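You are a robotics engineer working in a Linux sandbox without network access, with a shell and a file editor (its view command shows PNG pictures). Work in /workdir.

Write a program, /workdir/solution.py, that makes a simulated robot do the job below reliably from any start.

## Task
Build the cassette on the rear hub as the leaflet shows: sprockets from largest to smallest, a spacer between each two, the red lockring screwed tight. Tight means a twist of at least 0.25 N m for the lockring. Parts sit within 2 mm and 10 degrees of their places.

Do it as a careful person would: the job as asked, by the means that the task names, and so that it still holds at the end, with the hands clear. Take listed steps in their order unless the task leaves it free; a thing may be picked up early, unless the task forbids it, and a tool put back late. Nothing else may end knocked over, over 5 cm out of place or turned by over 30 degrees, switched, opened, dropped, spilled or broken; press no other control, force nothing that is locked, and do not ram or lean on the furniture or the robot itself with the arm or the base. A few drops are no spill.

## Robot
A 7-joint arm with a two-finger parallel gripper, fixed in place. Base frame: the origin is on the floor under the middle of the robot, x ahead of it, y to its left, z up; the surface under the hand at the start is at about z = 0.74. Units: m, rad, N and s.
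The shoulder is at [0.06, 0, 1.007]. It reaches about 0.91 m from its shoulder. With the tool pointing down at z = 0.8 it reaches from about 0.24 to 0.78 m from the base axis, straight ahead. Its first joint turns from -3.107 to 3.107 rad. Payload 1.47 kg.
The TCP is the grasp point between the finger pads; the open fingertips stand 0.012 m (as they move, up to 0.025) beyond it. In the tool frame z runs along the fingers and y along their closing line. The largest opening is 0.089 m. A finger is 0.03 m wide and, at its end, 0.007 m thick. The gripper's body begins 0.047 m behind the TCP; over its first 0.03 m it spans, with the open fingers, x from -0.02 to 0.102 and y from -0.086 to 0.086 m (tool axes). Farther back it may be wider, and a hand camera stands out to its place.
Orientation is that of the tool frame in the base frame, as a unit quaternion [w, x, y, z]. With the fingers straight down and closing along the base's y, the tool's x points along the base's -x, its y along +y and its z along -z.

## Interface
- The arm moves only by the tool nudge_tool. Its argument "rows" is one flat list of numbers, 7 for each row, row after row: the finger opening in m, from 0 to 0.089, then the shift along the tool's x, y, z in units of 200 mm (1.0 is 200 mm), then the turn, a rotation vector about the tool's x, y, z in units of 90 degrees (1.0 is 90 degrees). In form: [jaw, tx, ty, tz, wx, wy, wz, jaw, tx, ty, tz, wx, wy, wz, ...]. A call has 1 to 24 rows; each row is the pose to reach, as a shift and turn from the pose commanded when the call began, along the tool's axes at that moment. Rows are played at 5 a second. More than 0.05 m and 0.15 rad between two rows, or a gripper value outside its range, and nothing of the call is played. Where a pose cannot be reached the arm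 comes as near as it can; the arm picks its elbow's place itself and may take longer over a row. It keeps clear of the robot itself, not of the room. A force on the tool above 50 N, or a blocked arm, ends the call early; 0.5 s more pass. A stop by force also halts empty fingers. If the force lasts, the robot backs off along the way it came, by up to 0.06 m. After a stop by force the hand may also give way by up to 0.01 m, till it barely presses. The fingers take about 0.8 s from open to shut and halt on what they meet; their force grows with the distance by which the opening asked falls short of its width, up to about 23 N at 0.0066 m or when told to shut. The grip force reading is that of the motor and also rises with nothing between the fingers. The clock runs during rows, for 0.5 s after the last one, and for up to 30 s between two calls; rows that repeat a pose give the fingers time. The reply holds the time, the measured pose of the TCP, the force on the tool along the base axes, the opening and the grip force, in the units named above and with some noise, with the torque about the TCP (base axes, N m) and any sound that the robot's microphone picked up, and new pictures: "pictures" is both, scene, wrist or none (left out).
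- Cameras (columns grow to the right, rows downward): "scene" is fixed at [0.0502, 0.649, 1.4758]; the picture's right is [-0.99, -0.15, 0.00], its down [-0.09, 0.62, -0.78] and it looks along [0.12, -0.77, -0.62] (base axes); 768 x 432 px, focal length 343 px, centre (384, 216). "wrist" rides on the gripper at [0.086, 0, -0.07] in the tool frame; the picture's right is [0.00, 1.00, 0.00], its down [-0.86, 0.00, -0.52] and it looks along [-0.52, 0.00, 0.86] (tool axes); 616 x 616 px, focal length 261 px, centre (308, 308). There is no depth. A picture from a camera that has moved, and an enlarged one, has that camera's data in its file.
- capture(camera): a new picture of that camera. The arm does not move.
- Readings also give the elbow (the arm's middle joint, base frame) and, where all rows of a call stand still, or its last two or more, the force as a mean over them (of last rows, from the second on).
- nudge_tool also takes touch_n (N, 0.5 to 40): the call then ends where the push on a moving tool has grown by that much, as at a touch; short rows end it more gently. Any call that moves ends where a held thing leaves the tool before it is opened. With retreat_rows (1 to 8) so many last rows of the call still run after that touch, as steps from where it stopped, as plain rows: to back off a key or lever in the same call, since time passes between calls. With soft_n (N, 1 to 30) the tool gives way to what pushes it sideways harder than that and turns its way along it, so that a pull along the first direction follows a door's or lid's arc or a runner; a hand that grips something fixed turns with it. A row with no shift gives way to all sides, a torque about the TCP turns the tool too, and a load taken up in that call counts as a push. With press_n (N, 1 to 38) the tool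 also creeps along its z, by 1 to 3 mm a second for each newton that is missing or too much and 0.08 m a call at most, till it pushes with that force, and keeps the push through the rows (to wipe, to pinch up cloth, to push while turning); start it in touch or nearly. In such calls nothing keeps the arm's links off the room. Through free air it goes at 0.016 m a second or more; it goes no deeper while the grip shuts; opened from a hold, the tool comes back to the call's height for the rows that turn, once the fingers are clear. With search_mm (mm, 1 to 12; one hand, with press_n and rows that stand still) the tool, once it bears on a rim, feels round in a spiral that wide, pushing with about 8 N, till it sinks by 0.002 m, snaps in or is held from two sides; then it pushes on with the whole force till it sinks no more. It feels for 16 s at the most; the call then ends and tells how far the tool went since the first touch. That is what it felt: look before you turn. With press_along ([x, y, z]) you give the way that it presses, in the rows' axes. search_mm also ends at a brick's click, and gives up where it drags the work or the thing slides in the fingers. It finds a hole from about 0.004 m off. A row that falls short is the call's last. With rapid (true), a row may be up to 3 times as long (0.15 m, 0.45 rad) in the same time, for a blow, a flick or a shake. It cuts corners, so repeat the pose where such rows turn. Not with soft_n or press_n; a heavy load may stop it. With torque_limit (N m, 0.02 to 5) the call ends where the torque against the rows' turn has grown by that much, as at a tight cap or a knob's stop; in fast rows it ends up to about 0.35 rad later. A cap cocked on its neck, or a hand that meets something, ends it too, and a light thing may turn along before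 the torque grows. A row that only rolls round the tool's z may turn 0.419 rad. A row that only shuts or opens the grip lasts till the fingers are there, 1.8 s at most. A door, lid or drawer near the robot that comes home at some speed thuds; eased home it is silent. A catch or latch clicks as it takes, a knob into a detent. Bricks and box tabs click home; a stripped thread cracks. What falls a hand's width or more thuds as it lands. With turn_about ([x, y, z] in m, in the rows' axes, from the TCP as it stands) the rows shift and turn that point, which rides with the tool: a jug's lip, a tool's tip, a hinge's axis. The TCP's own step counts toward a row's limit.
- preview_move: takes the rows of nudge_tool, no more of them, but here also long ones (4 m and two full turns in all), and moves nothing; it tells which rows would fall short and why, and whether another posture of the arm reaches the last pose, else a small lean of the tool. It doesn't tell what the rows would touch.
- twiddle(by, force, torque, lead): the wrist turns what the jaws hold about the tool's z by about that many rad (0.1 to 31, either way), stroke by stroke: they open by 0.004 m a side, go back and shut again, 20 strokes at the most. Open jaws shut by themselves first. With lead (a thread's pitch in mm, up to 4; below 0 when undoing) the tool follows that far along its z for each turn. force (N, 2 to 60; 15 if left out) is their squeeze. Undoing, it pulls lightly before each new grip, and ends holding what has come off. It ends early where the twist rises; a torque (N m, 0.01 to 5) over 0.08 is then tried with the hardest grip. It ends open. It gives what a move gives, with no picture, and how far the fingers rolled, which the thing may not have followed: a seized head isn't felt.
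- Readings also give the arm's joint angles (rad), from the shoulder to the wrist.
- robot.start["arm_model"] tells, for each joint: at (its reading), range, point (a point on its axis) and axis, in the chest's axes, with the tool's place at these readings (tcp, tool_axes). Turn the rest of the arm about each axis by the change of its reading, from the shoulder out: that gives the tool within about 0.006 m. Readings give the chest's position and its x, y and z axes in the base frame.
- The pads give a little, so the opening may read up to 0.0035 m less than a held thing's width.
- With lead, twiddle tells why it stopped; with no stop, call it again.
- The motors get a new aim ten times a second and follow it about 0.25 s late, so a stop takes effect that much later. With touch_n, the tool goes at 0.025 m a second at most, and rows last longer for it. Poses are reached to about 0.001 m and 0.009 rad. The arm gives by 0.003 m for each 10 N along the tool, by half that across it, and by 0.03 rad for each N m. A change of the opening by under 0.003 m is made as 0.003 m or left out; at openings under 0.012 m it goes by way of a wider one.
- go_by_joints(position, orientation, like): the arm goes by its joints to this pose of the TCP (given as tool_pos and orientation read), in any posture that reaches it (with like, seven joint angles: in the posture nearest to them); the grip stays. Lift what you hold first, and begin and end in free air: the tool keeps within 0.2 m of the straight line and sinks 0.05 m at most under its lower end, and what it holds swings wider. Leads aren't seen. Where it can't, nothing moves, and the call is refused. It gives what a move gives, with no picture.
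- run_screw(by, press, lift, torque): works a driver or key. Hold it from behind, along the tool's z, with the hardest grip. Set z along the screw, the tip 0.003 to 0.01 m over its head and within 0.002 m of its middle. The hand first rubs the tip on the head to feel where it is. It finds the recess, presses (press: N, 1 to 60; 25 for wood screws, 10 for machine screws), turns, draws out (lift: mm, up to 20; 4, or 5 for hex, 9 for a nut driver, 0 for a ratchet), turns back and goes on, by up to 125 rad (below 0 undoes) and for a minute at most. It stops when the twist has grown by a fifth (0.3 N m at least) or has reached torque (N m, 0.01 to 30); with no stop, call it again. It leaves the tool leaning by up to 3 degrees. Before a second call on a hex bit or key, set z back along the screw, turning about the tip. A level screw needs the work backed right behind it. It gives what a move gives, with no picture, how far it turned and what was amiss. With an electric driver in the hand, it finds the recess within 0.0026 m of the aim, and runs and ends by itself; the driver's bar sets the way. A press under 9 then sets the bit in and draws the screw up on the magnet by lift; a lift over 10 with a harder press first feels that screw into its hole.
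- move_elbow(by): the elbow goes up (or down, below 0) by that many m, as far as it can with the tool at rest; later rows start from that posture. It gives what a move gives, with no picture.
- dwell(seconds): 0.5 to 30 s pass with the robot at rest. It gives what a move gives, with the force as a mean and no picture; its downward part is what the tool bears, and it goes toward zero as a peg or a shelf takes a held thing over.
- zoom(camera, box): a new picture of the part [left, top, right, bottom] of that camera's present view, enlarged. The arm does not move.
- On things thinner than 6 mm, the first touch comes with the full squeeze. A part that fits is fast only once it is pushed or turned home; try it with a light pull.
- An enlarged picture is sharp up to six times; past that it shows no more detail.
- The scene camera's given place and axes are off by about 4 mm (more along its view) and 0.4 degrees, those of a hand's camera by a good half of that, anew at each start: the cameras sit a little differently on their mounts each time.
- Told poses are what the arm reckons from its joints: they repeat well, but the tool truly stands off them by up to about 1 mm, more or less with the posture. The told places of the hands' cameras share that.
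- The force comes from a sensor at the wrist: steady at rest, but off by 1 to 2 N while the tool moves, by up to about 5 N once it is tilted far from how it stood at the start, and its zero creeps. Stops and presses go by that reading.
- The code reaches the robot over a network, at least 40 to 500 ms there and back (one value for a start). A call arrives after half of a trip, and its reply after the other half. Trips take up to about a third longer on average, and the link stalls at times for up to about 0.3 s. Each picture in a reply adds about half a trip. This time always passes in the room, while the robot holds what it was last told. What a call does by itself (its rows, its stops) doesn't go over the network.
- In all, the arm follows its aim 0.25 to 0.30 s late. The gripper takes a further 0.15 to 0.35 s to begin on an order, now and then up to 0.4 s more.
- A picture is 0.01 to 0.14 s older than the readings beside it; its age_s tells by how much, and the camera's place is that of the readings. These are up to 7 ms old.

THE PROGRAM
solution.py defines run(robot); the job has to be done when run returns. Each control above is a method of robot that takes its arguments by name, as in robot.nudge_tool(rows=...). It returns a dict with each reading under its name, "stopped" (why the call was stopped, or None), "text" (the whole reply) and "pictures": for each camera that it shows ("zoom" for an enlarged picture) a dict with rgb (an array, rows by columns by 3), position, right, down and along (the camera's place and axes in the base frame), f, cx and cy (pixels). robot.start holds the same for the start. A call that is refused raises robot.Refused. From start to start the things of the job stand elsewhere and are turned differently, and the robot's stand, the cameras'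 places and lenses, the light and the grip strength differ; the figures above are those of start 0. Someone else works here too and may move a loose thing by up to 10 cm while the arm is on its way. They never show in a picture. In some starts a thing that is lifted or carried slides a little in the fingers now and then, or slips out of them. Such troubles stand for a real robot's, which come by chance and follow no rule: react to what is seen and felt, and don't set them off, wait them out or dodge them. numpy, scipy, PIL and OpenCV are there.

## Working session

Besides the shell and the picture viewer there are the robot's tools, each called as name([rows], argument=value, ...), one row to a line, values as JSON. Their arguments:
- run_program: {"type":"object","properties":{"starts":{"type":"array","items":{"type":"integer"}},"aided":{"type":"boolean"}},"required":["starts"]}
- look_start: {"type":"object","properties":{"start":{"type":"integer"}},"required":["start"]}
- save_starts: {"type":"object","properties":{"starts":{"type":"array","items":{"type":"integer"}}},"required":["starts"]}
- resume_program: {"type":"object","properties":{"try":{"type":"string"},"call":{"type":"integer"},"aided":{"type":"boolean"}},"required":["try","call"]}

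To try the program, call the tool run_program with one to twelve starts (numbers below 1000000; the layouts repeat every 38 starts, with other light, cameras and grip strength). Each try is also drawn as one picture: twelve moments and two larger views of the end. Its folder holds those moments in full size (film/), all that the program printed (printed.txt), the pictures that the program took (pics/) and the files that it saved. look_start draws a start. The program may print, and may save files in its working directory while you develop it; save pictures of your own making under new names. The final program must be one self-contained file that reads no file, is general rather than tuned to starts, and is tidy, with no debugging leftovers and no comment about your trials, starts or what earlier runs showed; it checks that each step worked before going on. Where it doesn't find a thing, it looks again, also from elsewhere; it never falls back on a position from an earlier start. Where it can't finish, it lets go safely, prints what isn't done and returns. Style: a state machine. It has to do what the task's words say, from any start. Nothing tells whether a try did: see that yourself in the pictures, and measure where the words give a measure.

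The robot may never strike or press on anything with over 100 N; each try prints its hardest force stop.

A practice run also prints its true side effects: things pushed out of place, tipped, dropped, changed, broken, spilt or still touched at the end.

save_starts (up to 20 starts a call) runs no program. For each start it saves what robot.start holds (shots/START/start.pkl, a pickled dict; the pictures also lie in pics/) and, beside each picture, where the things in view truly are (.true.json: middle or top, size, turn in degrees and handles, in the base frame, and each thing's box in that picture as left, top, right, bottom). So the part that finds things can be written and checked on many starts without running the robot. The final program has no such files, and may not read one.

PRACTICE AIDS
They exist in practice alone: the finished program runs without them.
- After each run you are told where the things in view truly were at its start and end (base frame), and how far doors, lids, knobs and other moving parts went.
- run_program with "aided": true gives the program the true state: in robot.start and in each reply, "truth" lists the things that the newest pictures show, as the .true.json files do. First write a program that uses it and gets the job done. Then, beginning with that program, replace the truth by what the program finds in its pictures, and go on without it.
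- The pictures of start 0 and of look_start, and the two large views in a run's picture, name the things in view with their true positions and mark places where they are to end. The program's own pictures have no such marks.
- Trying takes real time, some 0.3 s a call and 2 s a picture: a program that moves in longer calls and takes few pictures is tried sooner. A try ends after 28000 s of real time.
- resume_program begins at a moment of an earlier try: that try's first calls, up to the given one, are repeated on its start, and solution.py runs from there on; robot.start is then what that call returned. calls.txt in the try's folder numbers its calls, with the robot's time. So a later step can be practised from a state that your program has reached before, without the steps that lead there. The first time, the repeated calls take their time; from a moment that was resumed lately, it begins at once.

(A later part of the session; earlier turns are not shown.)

```bash
cd /workdir; cat src/d_arm.py; cat src/z_run.py
```

```text
# ---------------------------------------------------------------- the arm

CAMERA_AT = np.array([0.086, 0.0, -0.07])
CAMERA_AXES = np.column_stack([[0, 1, 0], unit([-0.855, 0, -0.519]), unit([-0.519, 0, 0.855])])


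class Linkage:
    """The arm's kinematics, kept to postures with the elbow on top."""

    def __init__(self, start):
        model = start["arm_model"]
        origin, chest = np.array(start["chest position"]), np.array(start["chest axes"]).T
        self.readings = np.array(model["at"])
        self.limits = np.array(model["range"])
        self.points = origin + np.array(model["point"]) @ chest.T
        self.directions = np.array([unit(chest @ a) for a in model["axis"]])
        self.tcp = origin + chest @ model["tcp"]
        self.tool = chest @ np.array(model["tool_axes"]).T
        self.shoulder = self.points[0]

    def forward(self, joints):
        rotation, shift, points, directions = np.eye(3), np.zeros(3), [], []
        for point, direction, angle in zip(self.points, self.directions, joints - self.readings):
            points.append(rotation @ point + shift)
            directions.append(rotation @ direction)
            step = turn(direction * angle)
            shift = shift + rotation @ (point - step @ point)
            rotation = rotation @ step
        return rotation @ self.tcp + shift, rotation @ self.tool, np.array(points), np.array(directions)

    def posture(self, position, tool):
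        """Joint angles for this pose, well inside their limits, or None."""
        wrist = position - 0.25 * tool[:, 2] - self.shoulder
        swing = tool[:, 2] @ np.cross(UP, unit(at_height(wrist, 0)))
        joints = np.array([bearing(wrist), 0.5, 0.0, 1.5, 2.0 * swing, 1.2, 0.0])
        joints[6] = turn_of(self.forward(joints)[1].T @ tool)[2]
        free = np.array([1, 1, 0, 1, 1, 1, 1])
        for _ in range(40):
            tcp, frame, points, directions = self.forward(joints)
            error = np.r_[position - tcp, 0.3 * turn_of(tool @ frame.T)]
            if np.linalg.norm(error) < 2e-4:
                joints[6] = wrap(joints[6])
                inside = np.minimum(joints - self.limits[:, 0], self.limits[:, 1] - joints).min()
                return joints if inside > 0.25 and joints[3] > 0.62 and joints[5] > 0.3 else None
            jacobian = np.vstack([np.cross(directions, tcp - points).T, 0.3 * directions.T]) * free
            step = jacobian.T @ np.linalg.solve(jacobian @ jacobian.T + 1e-4 * np.eye(6), error)
            joints = joints + step * min(1.0, 0.4 / abs(step).max())
        return None


def hand_points(opening):
    """Points that fill the fingers' roots, their links, the camera and the hand's body, in tool axes."""
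    gap = opening / 2
    boxes = ((-0.015, 0.015, gap, gap + 0.012, -0.02, 0.0), (-0.02, 0.02, 0.0, gap + 0.038, -0.07, -0.025),
             (0.04, 0.105, 0.0, 0.045, -0.1, -0.05), (-0.042, 0.042, 0.0, 0.052, -0.17, -0.08))
    half = np.concatenate([np.mgrid[left:right:5j, inner:outer:6j, back:front:6j].reshape(3, -1).T
                           for left, right, inner, outer, back, front in boxes])
    return np.r_[half, half * [1, -1, 1]]


def clearance(points, middle, axis, radius, half_length):
    """The least distance between these points and a cylinder."""
    along = (points - middle) @ axis
    across = np.linalg.norm(points - middle - along[:, None] * axis, axis=1)
    return np.hypot((across - radius).clip(0), (abs(along) - half_length).clip(0)).min()


class Arm:
    """Moves and readings in the base frame. aim and aim_axes are the commanded pose."""

    def __init__(self, robot):
        self.robot = robot
        self.linkage = Linkage(robot.start)
        self.mount = np.zeros(6)
        self.holding = None
        self.read(robot.start)
        self.jaw = min(self.width, 0.089)
        self.aim, self.aim_axes = self.position, self.axes

    def read(self, reply):
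        w, x, y, z = reply["orientation"]
        self.position = np.array(reply["tool_pos"])
        self.axes = Rotation.from_quat([x, y, z, w]).as_matrix()
        self.force = np.array(reply.get("mean force", reply["wrist_force"]))
        self.torque = np.array(reply["wrist_torque"])
        self.width = reply["gripper_width"]
        self.joints = np.array(reply["joint angles"])
        self.reply = reply
        if self.holding and (self.width < 0.4 * self.holding or "left the tool" in str(reply["stopped"])):
            self.holding = None
            self.aim, self.aim_axes = self.position, self.axes
            raise Trouble("it slipped out of the fingers")

    def outward(self, point):
        return unit(at_height(point - self.linkage.shoulder, 0))

    def move(self, position, tool=None, step=0.04, turn_step=0.12, rest=False, **options):
        """Goes along a straight line. Tells whether the tool got to its end."""
        tool = self.aim_axes if tool is None else tool
        while True:
            start, frame = self.aim, self.aim_axes
            shift, twist = frame.T @ (position - start), turn_of(frame.T @ tool)
            count = max(1, int(np.ceil(max(np.linalg.norm(shift) / step,
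                                           np.linalg.norm(twist) / turn_step))))
            shares = np.arange(1, min(count, 22) + 1) / count
            shares = np.r_[shares, [1.0, 1.0]] if rest and count <= 22 else shares
            rows = [float(v) for s in shares
                    for v in (self.jaw, *(s * shift / 0.2), *(s * twist / (np.pi / 2)))]
            self.read(self.robot.nudge_tool(rows=rows, **options))
            self.aim = start + frame @ shift * shares[-1]
            self.aim_axes = frame @ turn(twist * shares[-1])
            if self.reply["stopped"] or self.astray(0.008, 0.06):
                way = np.r_[shift, 0.05 * twist]
                gone = np.r_[frame.T @ (self.position - start), 0.05 * turn_of(frame.T @ self.axes)]
                share = np.clip(gone @ way / (way @ way + 1e-12), 0, 1)
                self.aim, self.aim_axes = start + frame @ shift * share, frame @ turn(twist * share)
                self.resync(0.004, 0.03)
                return False
            if count <= 22:
                return True

    def astray(self, distance, angle):
        return (np.linalg.norm(self.position - self.aim) > distance
                or np.linalg.norm(turn_of(self.axes.T @ self.aim_axes)) > angle)

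    def resync(self, distance=0.0008, angle=0.012):
        """Takes the measured pose for the commanded one if the two have drifted apart."""
        if self.astray(distance, angle):
            self.aim, self.aim_axes = self.position, self.axes

    def go(self, position, tool=None, step=0.04):
        """A straight move through free air that has to get there."""
        if not self.move(position, tool, step, rest=True):
            raise Trouble("the arm was stopped on its way")
        self.resync()

    def feel(self, position, push=2.0, step=0.001):
        """A slow straight move that ends at a touch. Tells whether there was one."""
        return not self.move(position, step=step, touch_n=push)

    def press(self, force, twist=0.0):
        """Pushes along the tool with that force, and turns about its axis meanwhile."""
        if twist:
            self.move(self.aim, self.aim_axes @ turn(UP * twist), turn_step=0.04, press_n=force)
        self.read(self.robot.nudge_tool(rows=[self.jaw, 0, 0, 0, 0, 0, 0] * 6, press_n=force))
        self.aim = self.position

    def rub(self, points, force):
        """Passes under or over these points, pushing down with that force."""
        shifts = [self.aim_axes.T @ at_height(point - self.aim, 0) / 0.2 for point in points]
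        rows = [float(v) for shift in shifts for v in (self.jaw, *shift, 0, 0, 0)]
        self.read(self.robot.nudge_tool(rows=rows, press_n=force))
        self.aim = at_height(points[-1], self.position[2])

    def rest(self):
        """The steady force and torque on the tool."""
        self.read(self.robot.dwell(seconds=0.6))
        return self.force, self.torque

    def set_jaw(self, opening):
        self.jaw, self.holding = opening, None
        self.move(self.aim, rest=True)

    def grasp(self, width):
        """Shuts the fingers on a part of that width."""
        self.set_jaw(0.0)
        if not max(0.4 * width, width - 0.006) < self.width < min(1.7 * width, width + 0.003):
            raise Trouble("the fingers did not close on it")
        self.holding = width

    def reaches(self, position, tool):
        return self.linkage.posture(position, tool) is not None

    def leaned(self, position, tool):
        """The tool's axes, leaned back towards the shoulder as far as this position needs it."""
        across = np.cross(self.outward(position), UP)
        tools = (turn(across * angle) @ tool for angle in np.arange(0, 45, 3) * DEG)
        return next((leaned for leaned in tools if self.reaches(position, leaned)), tool)

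    def rise(self, z):
        """Straight up to that height."""
        above = at_height(self.aim, z)
        if z > self.aim[2]:
            self.go(above, self.leaned(above, self.aim_axes), step=0.025)

    def hover(self, position, tool):
        """Goes to the travelling height above this pose."""
        above = at_height(position, TRAVEL_Z)
        self.travel(above, self.leaned(above, tool))

    def travel(self, position, tool):
        """Goes through free air into the standard posture for this pose.
        While the robot finds no way there, the arm goes a part of it by a straight move."""
        joints = self.linkage.posture(position, tool)
        x, y, z, w = Rotation.from_matrix(tool).as_quat()
        for parts in range(0 if joints is None else 6, 1, -1):
            try:
                self.read(self.robot.go_by_joints(position=position.tolist(), like=joints.tolist(),
                                                  orientation=[float(v) for v in (w, x, y, z)]))
            except self.robot.Refused:
                point, frame = self.linkage.forward(self.joints + (joints - self.joints) / parts)[:2]
                self.move(at_height(point, max(point[2], min(position[2], self.position[2]) - 0.01)), frame)
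                continue
            self.aim, self.aim_axes = position, tool
            if self.reply["stopped"] or np.linalg.norm(self.position - position) > 0.008:
                self.aim, self.aim_axes = self.position, self.axes
                raise Trouble("the arm was stopped on its way")
            return
        self.go(position, tool)

    def hand_down(self, point, side, lean=0.0, offset=np.zeros(3)):
        """The pose with the fingers down, the camera towards side and the tool's point offset
        at point. The hand leans back towards the shoulder by lean, or more if reach needs it."""
        across = np.cross(self.outward(point), UP)
        for angle in np.arange(lean, 50 * DEG, 3 * DEG):
            tool = turn(across * angle) @ axes(-UP, side)
            position = point - tool @ offset
            if self.reaches(position, tool):
                return position, tool
        raise OutOfReach("a place is out of reach")

    def eye_to(self, eye, side, lean=0.0):
        position, tool = self.hand_down(eye, side, lean, CAMERA_AT)
        self.travel(position + UP * max(0.0, TRAVEL_Z - 0.02 - position[2]), tool)

    def look(self):
        return View(self.robot.capture(camera="wrist")["pictures"]["wrist"], self.mount)

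    def zoom(self, point, size):
        """An enlarged picture of the square of that size around the point."""
        camera = self.robot.start["pictures"]["wrist"]
        width, focal = camera["rgb"].shape[1], camera["f"]
        local = CAMERA_AXES.T @ (self.axes.T @ (point - self.position) - CAMERA_AT)
        stretch = np.linalg.norm(local) / local[2]
        half = np.clip(focal * stretch * size / local[2] / 2, width / 12, width / 2)
        middle = np.clip(width / 2 + focal * local[:2] / local[2], half, width - half)
        box = np.r_[middle - half, middle + half].tolist()
        return View(self.robot.zoom(camera="wrist", box=box)["pictures"]["zoom"], self.mount)


def run(robot):
    job = Cassette(robot)
    state = job.begin
    while state:
        try:
            state = state()
        except (Trouble, robot.Refused) as trouble:
            log("TROUBLE", state.__name__, trouble, job.arm.position, job.arm.reply["t"])  #dev
            state = job.after(trouble)
    job.report()
```

```bash
cd /workdir; sed -n 1,380p src/e_job.py
```

```text
# ---------------------------------------------------------------- the job

PINCH_RADIUS = 0.0195       # the fingertips reach this near to a standing sprocket's middle
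FINGER_BULK = 0.0123        # thickness of the finger that lies under a level sprocket
PAD_HALF = 0.015            # half the width of a finger
DOME_TOP = 0.0438           # over the flange: fingertips at this height clear the hub beside its axle
CLEAR_Z = TABLE_Z + 0.135   # fingertips at this height clear the rack's sprockets
CARRY_Z = 1.03              # height of the TCP at which a hanging sprocket clears the hub
NARROW_JAW = 0.024
CLEARLY = 0.23              # share of a part's outline that has to show
TIGHT = 0.25
SETBACKS = 12               # failed steps that one part may cost


class Cassette:
    """The state machine. Each state is a method that returns the next one, or raises Trouble."""

    def __init__(self, robot):
        self.robot, self.arm = robot, Arm(robot)
        self.done = 0           # parts that are in place
        self.top = SEAT         # their height over the flange
        self.bias = 0.0         # by how much the fingertips feel it too high
        self.setbacks = 0
        self.hub = None
        self.rack_seen = False
        self.on_hub = False     # whether the present part may be lying on the hub
        self.last_seen = self.arm.position
        self.taken = None       # the place that the present part was taken from, and the pose that took it
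        self.seat = None        # a free place on the rails, and the pose that took a ring from it
        self.loose = None       # the place and zone where the present part was found astray
        self.tried = []         # axes of the tool in grips that did not take the present part

    @property
    def part(self):
        return STACK[self.done]

    def next_part(self):
        if self.done == len(STACK):
            return None
        if self.hub is None:
            return self.survey
        if self.on_hub:
            return self.press_home if self.part in TEETH else self.check_ring
        log("== part", self.part); checkpoint(self)  #dev
        if self.loose:
            return self.search
        if self.part not in TEETH:
            return self.search if self.taken else self.find_ring
        return self.find_sprocket if self.rack_seen else self.view_rack

    # ------------------------------------------------------------ looking over the bench

    def begin(self):
        ahead = np.array([0.45, 0.0, TABLE_Z])
        trays = find_trays(View(self.robot.start["pictures"]["scene"]), ahead, 0.9)
        self.bench = np.mean([middle for middle, _ in trays] or [ahead], 0)
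        return self.survey

    def oversee(self, lookout):
        """Takes the camera to one of four places high over the bench."""
        out = self.arm.outward(self.bench)
        back, left = ((0.08, 0.0), (0.14, 0.15), (0.14, -0.1), (0.02, 0.06))[lookout % 4]
        self.arm.eye_to(at_height(self.bench - back * out + left * np.cross(UP, out), 1.22), out, 27 * DEG)

    def survey(self):
        """Finds the rack, the board with its rings and the hub's foot, each time from another place."""
        arm = self.arm
        arm.set_jaw(NARROW_JAW)
        self.oversee(self.setbacks)
        view = arm.look()
        trays = []
        for middle, yaw in find_trays(view, self.bench, 0.55):
            close = arm.zoom(middle, 0.32)
            trays.append((middle, yaw, {part: find_rings(close, part, middle, 0.14, 0.001)
                                        for part in (SPACER, LOCKRING)}))
        trays.sort(key=lambda tray: sum(map(len, tray[2].values())))
        self.feet = find_red_feet(view, self.bench, 0.4)
        self.bench = np.mean([tray[0] for tray in trays] + self.feet[:1] or [self.bench], 0)
        if len(trays) < 2 or not self.feet or not any(trays[1][2].values()):
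            raise Trouble("the hub, the rack and the board are not all in sight")
        (self.rack, self.rack_yaw, _), (self.board, self.rails, self.rings) = trays
        log("survey", self.board, self.rack, len(self.rings[SPACER]), len(self.rings[LOCKRING]))  #dev
        return self.measure_hub

    def measure_hub(self):
        """Finds the hub's axis and splines, and the error of the camera's mount, from the spoke holes."""
        arm = self.arm
        guess = at_height(self.feet.pop(0), FLANGE_Z)
        out = arm.outward(guess)
        left = np.cross(UP, out)
        arm.eye_to(at_height(guess, EYE_Z + 0.03), out, 12 * DEG)
        view = arm.zoom(guess, 0.13)
        holes = find_holes(view, guess, 0.035)
        if holes is None and self.feet:
            return self.measure_hub
        if holes is None:
            raise Trouble("the hub is not in sight")
        guess, sightings = holes[0], [(view, holes[1])]
        for shift, side, lean in ((-0.07 * out - 0.03 * left, -left, 0), (-0.06 * left, out - left, 15),
                                  (-0.07 * out, out, 20), (0.06 * left, out + left, 15),
                                  (-0.07 * out + 0.03 * left, left, 0)):
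            arm.eye_to(at_height(guess + shift, EYE_Z), side, lean * DEG)
            view = arm.zoom(guess + UP * 0.01, 0.085)
            holes = find_holes(view, guess, 0.008)
            if holes:
                sightings.append((view, holes[1]))
        hub, hole, mount, error = solve_hub(sightings, guess)
        if len(sightings) < 4 or error > 0.0003:
            raise Trouble("the hub is not seen clearly")
        self.hub, arm.mount = hub, mount
        self.spline = max((hole, hole + SPLINE_PITCH / 2), key=lambda phase: sum(
            spline_evidence(view, hub, phase) for view, _ in sightings))
        self.approach = bearing(out) + 50 * DEG
        self.hub_tool = axes(-UP, heading(self.approach - np.pi / 2))
        log("hub", self.hub, self.spline / DEG, arm.mount, error, len(sightings))  #dev
        return self.next_part

    # ------------------------------------------------------------ finding a part

    def slot(self, part):
        """The middle of a sprocket that stands in its slot."""
        right, back = SLOTS[part]
        place = self.rack + right * heading(self.rack_yaw) + back * heading(self.rack_yaw + np.pi / 2)
        return at_height(place, SLOT_Z + rim_radius(part))

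    def view_rack(self):
        arm, out = self.arm, self.arm.outward(self.rack)
        arm.jaw = NARROW_JAW
        arm.eye_to(at_height(self.rack, EYE_Z + 0.08), out, 21 * DEG)
        for middle, yaw in find_trays(arm.look(), self.rack, 0.28):
            if np.linalg.norm(middle - self.rack) < 0.14:
                self.rack, self.rack_yaw = middle, yaw
        self.rack_yaw += 0.0 if heading(self.rack_yaw + np.pi / 2) @ out > 0 else np.pi
        self.rack_seen = True
        log("rack", self.rack, self.rack_yaw)  #dev
        return self.find_sprocket

    def find_sprocket(self):
        arm, slot, yaw = self.arm, self.slot(self.part), self.rack_yaw
        arm.eye_to(at_height(slot - 0.15 * heading(yaw + np.pi / 2), EYE_Z), -heading(yaw))
        view = arm.zoom(slot, 2 * rim_radius(self.part) + 0.04)
        finder = Finder([view], self.part, slot, (SLOT_Z - 0.0006, SLOT_Z + 0.0006))
        middle, frame, clearness = finder.standing(slot, yaw)
        log("sprocket", middle, middle - slot, np.arcsin(frame[2, 2]) / DEG, clearness)  #dev
        if clearness < CLEARLY:
            self.rack_seen = False
            return self.search
        self.found = middle, frame
        return self.pick_standing

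    def find_ring(self):
        arm, rings = self.arm, self.rings[self.part]
        if not rings:
            return self.search
        guess = rings.pop(int(np.argmax(np.linalg.norm(rings - self.hub, axis=1))))
        arm.eye_to(at_height(guess, EYE_Z), self.along_rails())
        seen = find_rings(arm.zoom(guess, 0.1), self.part, guess, 0.04, 0.00025)
        log("ring", seen, guess)  #dev
        if not seen:
            return self.search
        self.found = seen[0], np.eye(3)
        return self.pick_lying

    def along_rails(self):
        """The direction of the board's rails, to the right as the robot sees them."""
        way = heading(self.rails)
        return way if np.cross(UP, way) @ self.arm.outward(self.board) > 0 else -way

    def look_over(self, place, size):
        """Enlarged views of a place: from the near side, and from the left and the right above it."""
        arm, out, views = self.arm, self.arm.outward(place), []
        left = np.cross(UP, out)
        back = min(0.24, (place - arm.linkage.shoulder) @ out - 0.3)
        for shift, z, side, lean in ((-back * out, EYE_Z, out, 30),
                                     (0.1 * left - 0.03 * out, EYE_Z + 0.04, out + left, 6),
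                                     (-0.1 * left - 0.03 * out, EYE_Z + 0.04, out - left, 6)):
            with suppress(OutOfReach):
                arm.eye_to(at_height(place + shift, z), side, lean * DEG)
                views.append(arm.zoom(place, size))
        return views

    def lookouts(self):
        """Views to search in, each with its place, its zone and the clearness that is worth a closer look:
        the stack, the table round the hub and the trays, and then all of the table from high up.
        A zone gives the range of the part's lowest point in height, and of its middle from the hub's axis."""
        arm, table = self.arm, ((TABLE_Z - 0.001, TRAY_TOP + 0.002), (0.025, 1.0))
        if self.part not in TEETH:
            place = self.hub + UP * SPLINE_TOP / 2
            stack = (self.hub[2] + SEAT, self.hub[2] + AXLE_LEVEL), (0.0, rim_radius(TEETH[0]))
            yield self.look_over(place, 0.17), place, stack, CLEARLY
        places = (at_height(place, TRAY_TOP) for place in (self.rack, self.hub, self.board))
        for place in sorted(places, key=lambda place: np.linalg.norm(place - self.last_seen)):
            yield self.look_over(place, 0.42), place, table, CLEARLY / 2
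        frame, rounds = axes(UP, arm.outward(self.bench)), []
        tiles = [self.bench + frame @ [out, left, 0.0] for out, left in product((-0.2, 0.12), (0.0, 0.33, -0.33))]
        for lookout in range(3):
            self.oversee(lookout)
            rounds.append([arm.zoom(tile, 0.42) for tile in tiles])
        for views, tile in zip(zip(*rounds), tiles):
            yield views, tile, table, CLEARLY

    def glimpses(self):
        """Places, with their zones, where the part seems to be."""
        if self.loose:
            yield self.loose
        for views, place, zone, enough in self.lookouts():
            if views:
                middle, _, clearness = self.fit(views, place, zone)
                log("!glimpse", self.part, middle, clearness); keep_all(views, "wide", self, place, zone)  #dev
                if clearness > enough:
                    yield middle, zone

    def search(self):
        """Looks for a part that is not where it was."""
        self.arm.set_jaw(NARROW_JAW)
        truth_of(self)  #dev
        for place, zone in self.glimpses():
            if self.look_closely(place, zone):
                middle, frame = self.found
                tilt, self.loose = np.arccos(frame[2, 2].clip(0, 1)), (middle, zone)
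                if self.part in TEETH:
                    return self.pick_standing if tilt > (35 if self.setbacks % 2 else 55) * DEG else self.pick_lying
                top = middle[2] + thickness(self.part) / 2 - self.hub[2]
                self.on_hub = (np.linalg.norm((middle - self.hub)[:2]) < 0.003 and tilt < 7 * DEG
                               and top < self.home_range()[1] + 0.001)
                return self.check_ring if self.on_hub else self.pick_lying
        self.loose, self.on_hub = None, True
        raise Trouble("it is not in sight")

    def fit(self, views, place, zone):
        """The part's best pose in a zone, away from the rings that are known to lie on the board."""
        known = np.reshape(sum(self.rings.values(), []), (-1, 3))

        def allowed(middles):
            apart = np.linalg.norm((middles - self.hub)[:, :2], axis=1)
            free = (np.linalg.norm(middles[:, None] - known, axis=-1) > 0.012).all(1)
            return (apart == apart.clip(*zone[1])) & (free | (self.part in TEETH))

        sections = ((self.top, SPLINE_RADIUS), (THREAD_TOP, SPLINE_RADIUS), (AXLE_TOP, AXLE_RADIUS))
        body = [self.hub + UP * height + (radius + 0.0008) * heading(angle)
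                for height, radius in sections for angle in np.arange(0, 360, 15) * DEG]
        return Finder(views, self.part, place, zone[0], np.array(body)).anywhere(allowed)

    def look_closely(self, place, zone):
        """Fits the part to close views of a place. Tells whether it is there."""
        views = self.look_over(place, 2 * rim_radius(self.part) + 0.06)
        if len(views) < 2:
            return False
        middle, frame, clearness = self.fit(views, place, zone)
        log("!close", self.part, middle, np.arccos(abs(frame[2, 2])) / DEG, clearness); keep_all(views, "close", self, place, zone)  #dev
        frame = frame * [1, np.sign(frame[2, 2]), np.sign(frame[2, 2])]
        underside = middle[2] - thickness(self.part) / 2
        on_rails = self.part not in TEETH and frame[2, 2] > np.cos(7 * DEG) and abs(underside - RAIL_Z) < 0.0045
        if on_rails or underside < TABLE_Z + 0.0017:
            middle = at_height(middle, (RAIL_Z if on_rails else TABLE_Z) + thickness(self.part) / 2)
            frame = axes(UP, frame[:, 0])
        self.found = middle, frame
        return clearness > (CLEARLY if self.part in TEETH else 1.45 * CLEARLY)

    # ------------------------------------------------------------ taking a part

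    def room(self, poses, opening):
        """How far the hand stays from the table, the hub and the other sprockets on its way through poses."""
        hand, poses = hand_points(opening), [(poses[0][0] + UP * 0.075, poses[0][1])] + poses
        points = np.concatenate([position + hand @ tool.T for (start, _), (end, tool) in zip(poses, poses[1:])
                                 for position in np.linspace(end, start, 2 + int(np.linalg.norm(end - start) / 0.03))])
        stack = (rim_radius(TEETH[0]), self.top / 2) if self.done else (0.03, SEAT)
        obstacles = [(self.hub - UP * 0.05, UP, 0.032, 0.05), (self.hub + UP * self.top / 2, UP, *stack),
                     (self.hub, UP, SPLINE_RADIUS, AXLE_TOP), (at_height(self.hub, TABLE_Z), UP, 2.0, 0.004)]
        obstacles += [(self.slot(part), heading(self.rack_yaw + np.pi / 2), rim_radius(part), 0.002)
                      for part in STACK[self.done + 1:] if part in TEETH]
        return min(clearance(points, *obstacle) for obstacle in obstacles)

    def choose_grip(self, grips, opening):
        """From (cost, poses, notes), the cheapest in reach with room for the hand, or else the roomiest.
        Grips like those that have failed cost more."""
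        def cost(grip):
            apart = [min(np.linalg.norm(turn_of(grip[1][0][1].T @ (tool * [flip, flip, 1]))) for flip in (1, -1))
                     for tool in self.tried]
            return grip[0] + sum(max(0.0, 1.0 - angle) for angle in apart)

        best = 0.0, None, None
        for _, poses, notes in sorted(grips, key=cost):
            room = self.room(poses, opening)
            if room > best[0] and all(self.arm.reaches(*pose) for pose in poses):
                best = room, poses, notes
                if room > 0.006:
                    break
        if best[1] is None:
            raise Trouble("the hand cannot get at it")
        log("grip", best[1][0][1][:, 2], bearing(best[1][0][1][:, 0]) / DEG, best[0])  #dev
        self.tried.append(best[1][0][1])
        return best[1:]

    def descend(self, position, tool, opening):
        """Brings the open fingers from above to this pose."""
        arm = self.arm
        arm.jaw = opening
        arm.hover(position, tool)
        near = at_height(position, max(position[2], CLEAR_Z + 0.025))
        if self.setbacks == 0:
            arm.go(near, arm.leaned(near, tool))
        self.creep(position, tool)

    def creep(self, position, tool):
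        if not self.arm.move(position, tool, 0.005, touch_n=3.0):
            raise Trouble("the hand met something")

    def hold(self, width, point, frame):
        """Shuts the fingers, and notes where this point and frame of the part are in the hand."""
        arm = self.arm
        arm.grasp(width)
        self.taken = point, arm.aim, arm.aim_axes
        self.grip = arm.aim_axes.T @ (point - arm.aim), arm.aim_axes.T @ frame

    def face_grips(self):
        """Ways to pinch a standing sprocket. Where it leans, the finger behind it sets it upright first;
        the hand then starts with only a share of that lean taken off."""
        (middle, frame), radius = self.found, rim_radius(self.part)
        facing = -np.sign(frame[:, 2] @ self.arm.outward(middle))
        for side, slant, share in product((1, -1), np.arange(-30, 31, 3) * DEG, (0.3, 0.65, 1.0)):
            turned = frame * [1, side * facing, side * facing]
            face = turned[:, 2]
            up = unit(UP - face * face[2])
            right, foot = np.cross(up, face), middle - up * radius
            lean = np.arcsin(face[2]) * (abs(face[2]) > np.sin(8 * DEG))
            tool = turn(face * slant) @ axes(-up, -right)
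            poses = []
            for left in (1.0, 0.67, 0.33, 0.0) if lean else (0.0,):
                hand = turn(right * lean * (1 - left + share * left)) @ tool
                slope = np.tan(lean * share * left)
                bite = min(radius - PINCH_RADIUS, (NARROW_JAW - 0.006) / (abs(slope) + 1e-6))
                rim = foot + turn(right * lean * (1 - left)) @ (up - tool[:, 2]) * radius
                aside = np.sign(tool[:, 1] @ face) * bite * slope / 2
                poses.append((rim + hand @ [0, aside, bite - fingertip(SPROCKET_THICK)], hand))
                if len(poses) == 1:
                    poses.insert(0, (poses[0][0] - hand[:, 2] * (bite + 0.009), hand))
            upright = foot + turn(right * lean) @ up * radius, turn(right * lean) @ turned
            yield abs(slant) + 0.3 * (1 - side) + 0.4 * share * abs(lean), poses, upright

    def pick_standing(self):
        arm = self.arm
        poses, (middle, frame) = self.choose_grip(self.face_grips(), NARROW_JAW)
        self.descend(*poses[0], NARROW_JAW)
        for position, tool in poses[1:]:
            if not arm.move(position, tool, 0.003, touch_n=3.0):
                log("!met", np.linalg.norm(arm.aim - poses[-1][0]), np.linalg.norm(arm.aim - position))  #dev
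                if position is not poses[1][0]:
                    break
        bite = rim_radius(self.part) - PINCH_RADIUS - np.linalg.norm(arm.aim - poses[-1][0])
        if bite < 0.006:
            raise Trouble("the fingers met something")
        self.hold(SPROCKET_THICK, middle, frame)
        self.loose, self.tried = None, []
        arm.go(arm.aim + unit(UP - frame[:, 2] * frame[2, 2]) * 0.025, step=0.005)
        arm.rise(CARRY_Z)
        return self.carry_edgewise

    def over_trays(self, points):
        """Whether any of these points lies over the rack or the board."""
        return any((abs((points - middle) @ turn(UP * yaw))[:, :2] < np.array(TRAY_SIZE) / 2 + 0.004).all(1).any()
                   for middle, yaw in ((self.rack, self.rack_yaw), (self.board, self.rails)))

    def on_rails(self):
        """Whether the ring that was found lies level on the board's rails."""
        middle, frame = self.found
        return abs(middle[2] - thickness(self.part) / 2 - RAIL_Z) < 0.001 and frame[2, 2] > np.cos(DEG)

    def rim_grips(self, width):
        """Ways to take a lying part by its edges: a ring across, with the fingertips beside the rails
        if it lies on them; a sprocket between its bore and a tooth, with the corners of the pads."""
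        (middle, frame), part = self.found, self.part
        on_rails = self.on_rails()
        if part in TEETH:
            ways = [(-0.3 * way[2], way, -frame[:, 2])
                    for way in (frame @ heading(2 * np.pi * k / part) for k in range(part))]
            leans, sides, outward = (-45, -35, -25, 25, 35, 45), (1, -1), rim_radius(part) - width / 2
        else:
            ways = [(0.01 * abs(swing) + 0.22 * on_rails * (abs(np.sin(swing)) > 0.2) + 2 * abs(way[2]),
                     way, axes(way, -UP)[:, 0]) for swing in np.r_[-8, 8, -180:180:15] * DEG
```

```bash
cd /workdir; sed -n 381,730p src/e_job.py
```

```text
                    for way in [axes(frame[:, 2], turn(UP * (swing - np.pi / 2)) @ self.along_rails())[:, 0]]]
            leans, sides, outward = range(-36, 37, 6), (1,), 0.0
        for (cost, way, down), lean, side in product(ways, np.array(leans) * DEG, sides):
            underside = middle + down * thickness(part) / 2
            tool = np.column_stack([np.cross(way, down) * side, way * side, down]) @ turn([0, lean, 0])
            if part in TEETH:
                shift = np.sign(lean) * PAD_HALF
            else:
                shift = np.clip(np.sin(lean) * (0.025 if on_rails else 0.06), -0.0125, 0.0125)
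                cost += 0.5 * abs(lean)
            tips = underside + way * outward + down * (overreach(part) - (PAD_HALF - abs(shift)) * abs(np.sin(lean)))
            pinch = tips + tool @ [shift, 0, -fingertip(width)]
            cost += np.arccos(-tool[2, 2].clip(-1)) - 0.1 * tool[:, 2] @ self.arm.outward(middle)
            if underside[2] < TABLE_Z + 0.003:
                corners = product((-PAD_HALF, PAD_HALF), (-width / 2 - 0.015, width / 2 + 0.015), (0.0, 0.022))
                cost += self.over_trays(pinch + np.array(list(corners)) @ tool.T)
            yield cost, [(pinch - down * 0.012 - tool[:, 2] * 0.11, tool), (pinch - down * 0.012, tool),
                         (pinch, tool)], None

    def pick_lying(self):
        arm, part = self.arm, self.part
        width = rim_radius(part) - 0.0165 if part in TEETH else 2 * RING_OUTER
        opening = width + (0.008 if part in TEETH else 0.01)
        (away, ready, (pinch, tool)), _ = self.choose_grip(self.rim_grips(width), opening)
        self.descend(*away, opening)
        self.creep(*ready)
        shallow = arm.feel(pinch, 2.5, 0.001)
        if shallow:
            swing = fingertip(width) - fingertip(opening)
            log("!floor", np.linalg.norm(pinch - arm.aim) + swing - overreach(part))  #dev
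            if np.linalg.norm(pinch - arm.aim) + swing - overreach(part) > thickness(part) + 0.0012:
                raise Trouble("the fingers met something")
            arm.move(arm.aim + unit(pinch - ready[0]) * (0.0015 if part in TEETH else 0.001 - swing))
        self.hold(width, *self.found)
        log("held", arm.width, width)  #dev
        arm.go(ready[0], step=0.004)
        arm.go(away[0], step=0.02)
        self.loose, self.tried = None, []
        arm.rise(TRAVEL_Z)
        middle, frame = self.found
        poor = part == SPACER and shallow or part not in TEETH and frame[2, 2] < np.cos(4 * DEG)
        if part == SPACER and self.on_rails() and not poor:
            self.seat = self.taken
        elif poor and self.seat and np.linalg.norm(self.seat[0] - middle) > 0.02:
            self.taken, self.setbacks = self.seat, self.setbacks + 1
            return self.put_back
        return self.carry_flat

    # ------------------------------------------------------------ putting it on the hub

    def over_hub(self, height, frame=None):
        """The pose of the tool that holds the part on the hub's axis, this high over the flange."""
        tool = (self.frame if frame is None else frame) @ self.grip[1].T
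        return self.hub + UP * height - tool @ self.grip[0], tool

    def line_up(self, liking):
        """Of the part's nine ways onto the splines, takes the one in reach whose tool is liked best."""
        def worth(frame):
            position, tool = self.over_hub(AXLE_LEVEL, frame)
            return self.arm.reaches(position, tool), liking(tool)

        self.frame = max((turn(UP * (self.spline + SPLINE_PITCH * (k + 0.5))) for k in range(9)), key=worth)
        self.on_hub = self.part in TEETH

    def held_point(self):
        return self.arm.position + self.arm.axes @ self.grip[0] - self.hub

    def shift_grip(self, shift):
        """Notes that the held part lies off by this much from where it was thought to be."""
        self.grip = self.grip[0] + self.arm.aim_axes.T @ shift, self.grip[1]

    def lower_to(self, height, push):
        """Lowers the held part along the hub until it touches, and tells how high it is then."""
        self.arm.feel(self.over_hub(height)[0], push)
        log("lowered", self.held_point()[2], height)  #dev
        return self.held_point()[2]

    def centre_on_axle(self, level, angles):
        """Touches the axle with the held part's bore in three directions and corrects the grip.
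        Tells whether the touches gave a clear answer."""
        arm, play = self.arm, bore_radius(self.part) - AXLE_RADIUS
        arm.go(*self.over_hub(level), step=0.005)
        for _ in range(3):
            touches = []
            for angle in angles:
                felt = arm.feel(arm.aim + 0.026 * heading(angle), 1.5, 0.0012)
                touches.append(self.held_point()[:2])
                arm.go(*self.over_hub(level), step=0.005)
                if not felt:
                    log("!axle not felt")  #dev
                    return False
            fit = least_squares(lambda v: np.r_[np.linalg.norm(touches - v[:2], axis=1) - v[2],
                                                0.5 * (v[2] - play)], [0.0, 0.0, play], x_scale=0.001)
            log("felt", np.round(-arm.aim_axes.T @ np.r_[fit.x[:2], 0.0] * 1000, 1), fit.x[2], abs(fit.fun).max())  #dev
            if abs(fit.fun).max() < 0.001:
                self.shift_grip(-np.r_[fit.x[:2], 0.0])
                arm.go(*self.over_hub(level), step=0.005)
                if np.linalg.norm(fit.x[:2]) < 0.005 and abs(fit.fun).max() < 0.0006:
                    return True
        return False

    def carry_edgewise(self):
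        """Turns a pinched sprocket level and lowers its bore round the axle."""
        arm = self.arm
        self.line_up(lambda tool: tool[:, 2] @ heading(self.approach))
        arm.travel(*self.over_hub(CARRY_Z - self.hub[2]))
        for slide in ([0, 0, 0], [0, 0, 0.013], [0.012, 0, -0.006], [-0.024, 0, 0]):
            self.shift_grip(arm.aim_axes @ slide)
            arm.go(*self.over_hub(AXLE_TOP + 0.008))
            if self.lower_to(AXLE_LEVEL, 2.0) < AXLE_LEVEL + 0.0015:
                return self.fit_edgewise
            log("on the axle")  #dev
            arm.go(*self.over_hub(AXLE_TOP + 0.008))
        raise Trouble("its bore does not find the axle")

    def fit_edgewise(self):
        """Lowers a pinched sprocket as far as the finger under it allows, and lets it slide on."""
        arm = self.arm
        release = max(0.026, self.top - SPACER_THICK + FINGER_BULK + SPROCKET_THICK)
        angles = bearing(-arm.aim_axes[:, 2]) + np.array([-80, 0, 80]) * DEG
        for _ in range(3):
            if not self.centre_on_axle(AXLE_LEVEL, angles):
                raise Trouble("the axle is not felt in its bore")
            if self.lower_to(release, 4.0) < max(THREAD_TOP - 0.001, release + 0.001):
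                break
        arm.jaw, arm.holding = 0.010, None
        arm.move(arm.aim + UP * 0.003, rest=True)
        arm.go(arm.aim - arm.aim_axes[:, 2] * 0.05, step=0.008)
        arm.go(at_height(arm.aim, 1.0))
        return self.press_home

    def carry_flat(self):
        """Brings a part that is held by its edges over the hub and lowers it round the axle."""
        arm, out = self.arm, self.arm.outward(self.hub)
        self.line_up(lambda tool: tool[:, 0] @ heading(self.approach) + 3 * tool[:, 2] @ out)
        arm.hover(*self.over_hub(AXLE_LEVEL))
        arm.go(*self.over_hub(AXLE_TOP + 0.012))
        level = DOME_TOP + overreach(self.part) + thickness(self.part) / 2
        if self.lower_to(level, 2.0) > level + 0.003 and self.part not in TEETH:
            raise Trouble("its bore does not find the axle")
        return self.fit_flat

    def fit_flat(self):
        arm, level = self.arm, (self.arm.aim + self.arm.aim_axes @ self.grip[0] - self.hub)[2]
        ring, angles = self.part not in TEETH, self.approach + np.array([0, 120, 240]) * DEG
        for _ in range(2):
            centred = ring and self.centre_on_axle(level, angles)
            if ring and not centred and self.setbacks < 3:
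                raise Trouble("it has shifted in the fingers")
            if self.lower_to(self.top, 2.5) < THREAD_TOP - 0.0015 or not centred:
                break
        self.on_hub = True
        arm.set_jaw(arm.width + (0.012 if ring else 0.005))
        arm.rise(self.hub[2] + AXLE_TOP + 0.032)
        return self.next_part

    # ------------------------------------------------------------ working it home

    def feel_top(self, swing=0.0, firm=False):
        """Sets both fingertips on the stack, beside the splines, and tells its height.
        A firm touch also twists a sprocket, so that it drops into the splines."""
        arm, tool = self.arm, turn(UP * swing) @ self.hub_tool
        arm.jaw = 0.046 if self.part in TEETH else 0.038
        tips = self.hub + UP * (fingertip(arm.jaw) + self.bias)
        if np.linalg.norm((arm.aim - self.hub)[:2]) > 0.01 or arm.aim_axes[:, 0] @ tool[:, 0] < -0.5:
            arm.rise(TRAVEL_Z)
            arm.hover(self.hub, tool)
        arm.go(tips + UP * (AXLE_TOP + 0.007), tool)
        arm.feel(tips + UP * (self.top - 0.005), 4.5 if firm else 3.0, 0.0012)
        if firm:
            self.rub_in(tips)
            arm.press(7.0, 1.25 * SPLINE_PITCH)
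        top = arm.position[2] - tips[2]
        if arm.width > arm.jaw + 0.0015:
            log("!wedged", arm.width)  #dev
            arm.set_jaw(arm.width + 0.01)
        arm.rise(tips[2] + AXLE_TOP + 0.007)
        return top

    def rub_in(self, tips):
        """Slides a sprocket that lies off-centre on the hub's top in a growing spiral, until it sinks."""
        arm = self.arm
        for turns in np.arange(1, 169).reshape(-1, 12) / 24:
            if arm.position[2] - tips[2] < THREAD_TOP - 0.001:
                break
            arm.rub([tips + 0.0013 * share * heading(2 * np.pi * share) for share in turns], 6.0)
            log("rubbed", turns[-1], arm.position - tips)  #dev
        if np.linalg.norm((arm.aim - tips)[:2]) > 0.001:
            arm.rub([tips], 3.0)

    def push_inwards(self):
        """Pushes a sprocket that lies askew on the hub's top towards the middle, from four sides."""
        arm, radius = self.arm, rim_radius(self.part)
        below = self.top + self.bias - SPACER_THICK
        middle = self.hub + UP * max(below + 0.0012, THREAD_TOP - 0.35 * radius)
        arm.jaw = 0.0
        arm.rise(TRAVEL_Z - 0.02)
        for swing, side in product((0, np.pi / 2), (1, -1)):
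            x, y, _ = (turn(UP * swing) @ self.hub_tool).T
            beside, tool = arm.hand_down(middle + side * y * (radius + 0.023), x, 0.0, UP * fingertip(0.0))
            above = at_height(beside, TRAVEL_Z - 0.02)
            arm.go(above, arm.leaned(above, tool))
            if arm.move(beside, tool, 0.004, touch_n=2.0):
                arm.feel(beside - side * y * 0.018, 3.0, 0.0015)
                log("pushed", (arm.position - middle) @ y * side - radius)  #dev
                arm.go(beside)
            arm.rise(TRAVEL_Z - 0.02)

    def home_range(self):
        """The least and the greatest height of the stack that show the present part to be in place."""
        home = self.top + thickness(self.part)
        if self.part == LOCKRING:
            return home - 0.0018, THREAD_TOP + LOCKRING_THICK - 0.001
        return home - 0.0018, home + (0.001 if self.done else 0.0016)

    def press_home(self):
        """Presses a sprocket down, and works it in until the stack has the height that it should."""
        (low, high), tops = self.home_range(), [self.top + SPROCKET_THICK]
        for count in range(9):
            tops.append(self.feel_top(count % 3 * 60 * DEG, firm=tops[-1] > high))
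            log("pressed", tops[-1] - tops[0], tops[-1])  #dev
            if low < tops[-1] < high:
                self.bias += 0.0 if self.done else tops[-1] - tops[0]
                return self.part_done
            snap(self.arm, self.hub + UP * 0.03, "not home")  #dev
            if sum(top < low for top in tops) > 1:
                self.on_hub = False
                self.arm.rise(TRAVEL_Z)
                return self.search
            if tops[-1] > THREAD_TOP + SPROCKET_THICK - 0.001 and count % 2:
                self.push_inwards()
        self.setbacks += 2
        raise Trouble("it does not go home")

    def check_ring(self):
        """Feels whether a ring is down; the touches also free one that is a little cocked.
        After any mishap it has to be felt all round, since it might lie beside the splines."""
        (low, high), good = self.home_range(), 0
        for count in range(6):
            top = self.feel_top(count % 3 * 60 * DEG)
            log("pressed", top - self.top - thickness(self.part), top)  #dev
            good = good + 1 if low < top < high else 0
            if good >= (3 if self.setbacks or count else 1):
                return self.screw_lockring if self.part == LOCKRING else self.part_done
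            if top < low or not good and count > 1:
                break
        snap(self.arm, self.hub + UP * 0.03, "not home")  #dev
        self.on_hub = False
        raise Trouble("it is not in its place")

    def part_done(self):
        self.arm.rise(TRAVEL_Z)
        self.top += thickness(self.part)
        self.done, self.setbacks, self.tried = self.done + 1, 0, []
        self.on_hub, self.taken, self.loose = False, None, None
        return self.next_part

    # ------------------------------------------------------------ the lockring

    def take_lockring(self):
        """Sets the open fingers round the lockring, just over the smallest sprocket."""
        arm = self.arm
        arm.jaw = 2 * RING_OUTER + 0.016
        arm.rise(TRAVEL_Z)
        arm.hover(self.hub, self.hub_tool)
        place = self.hub + UP * (self.top + self.bias + 0.0045 + fingertip(2 * RING_OUTER))
        arm.go(place + UP * 0.02)
        if arm.feel(place, 4.0, 0.004):
            raise Trouble("the fingers met something")

    def screw_lockring(self):
        arm = self.arm
        for _ in range(3):
            self.take_lockring()
            arm.read(self.robot.twiddle(by=14, force=20, torque=0.35, lead=1.0))
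            log("twiddle", arm.reply["stopped"], arm.reply["fingers rolled"], arm.position - self.hub)  #dev
            arm.resync(0, 0)
            if arm.reply["stopped"]:
                break
        return self.prove_lockring

    def prove_lockring(self):
        """Turns the lockring on until the fingers ride over its flats; reads the twist and the height."""
        arm = self.arm
        self.take_lockring()
        zero, twists = arm.rest()[1][2], []
        arm.set_jaw(0.0)
        for _ in range(20):
            arm.move(arm.aim, arm.aim_axes @ turn(UP * 0.035), rest=True)
            twists.append(arm.torque[2] - zero)
        log("twists", np.round(twists, 2), arm.reply["grip_force"])  #dev
        arm.set_jaw(2 * RING_OUTER + 0.01)
        arm.rise(self.hub[2] + AXLE_TOP + 0.032)
        if sorted(twists)[-2] < TIGHT + 0.03:
            raise Trouble("it is not tight")
        top = self.feel_top()
        log("lockring top", top - self.top)  #dev
        if top > self.top + LOCKRING_THICK + 0.0018:
            return self.loosen_lockring
        return self.part_done

    def loosen_lockring(self):
        """Undoes a lockring that has gone tight before it is down."""
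        self.take_lockring()
        self.arm.read(self.robot.twiddle(by=-8, force=20, torque=0.8, lead=-1.0))
        self.arm.resync(0, 0)
        raise Trouble("it went on askew")

    # ------------------------------------------------------------ when a step fails

    def after(self, trouble):
        """The state that follows a failed step."""
        print(f"{name_of(self.part)}: {trouble}")
        self.setbacks, self.last_seen = self.setbacks + 1, self.arm.position
        if self.setbacks > SETBACKS + 3:
            return None
        return self.put_back if self.arm.holding else self.back_off

    def put_back(self):
        """Sets the held part down where it was taken, or a ring on a free place, to take it anew.
        A ring that is held askew comes in on a slant, so that it tips flat."""
        arm, (place, pinch, tool) = self.arm, self.taken
        arm.rise(CARRY_Z if self.part in TEETH else TRAVEL_Z)
        above = at_height(pinch, arm.aim[2])
        arm.travel(above, arm.leaned(above, tool))
        face = tool @ self.grip[1][:, 2]
        way = UP if self.part in TEETH else unit(UP + face * np.sign(face[2]))
        if arm.move(pinch + way * 0.035, tool, 0.005, touch_n=3.0):
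            arm.feel(pinch, 3.0 if self.part in TEETH else 6.0, 0.002)
        self.rings.get(self.part, []).append(place)
        self.on_hub, self.taken = False, None
        return self.back_off

    def back_off(self):
        """Lets go and takes the hand clear."""
        arm = self.arm
        arm.set_jaw(min(arm.width + 0.01, 0.089))
        if arm.aim[2] < TRAVEL_Z - 0.02:
            arm.go(arm.aim - arm.aim_axes[:, 2] * 0.05, step=0.01)
        arm.rise(TRAVEL_Z + 0.025)
        self.rack_seen = False
        return self.next_part if self.setbacks <= SETBACKS else None

    def report(self):
        missing = ", ".join(map(name_of, STACK[self.done:]))
        print(f"Not done: {missing}." if missing else "The cassette is built and its lockring is tight.")
```

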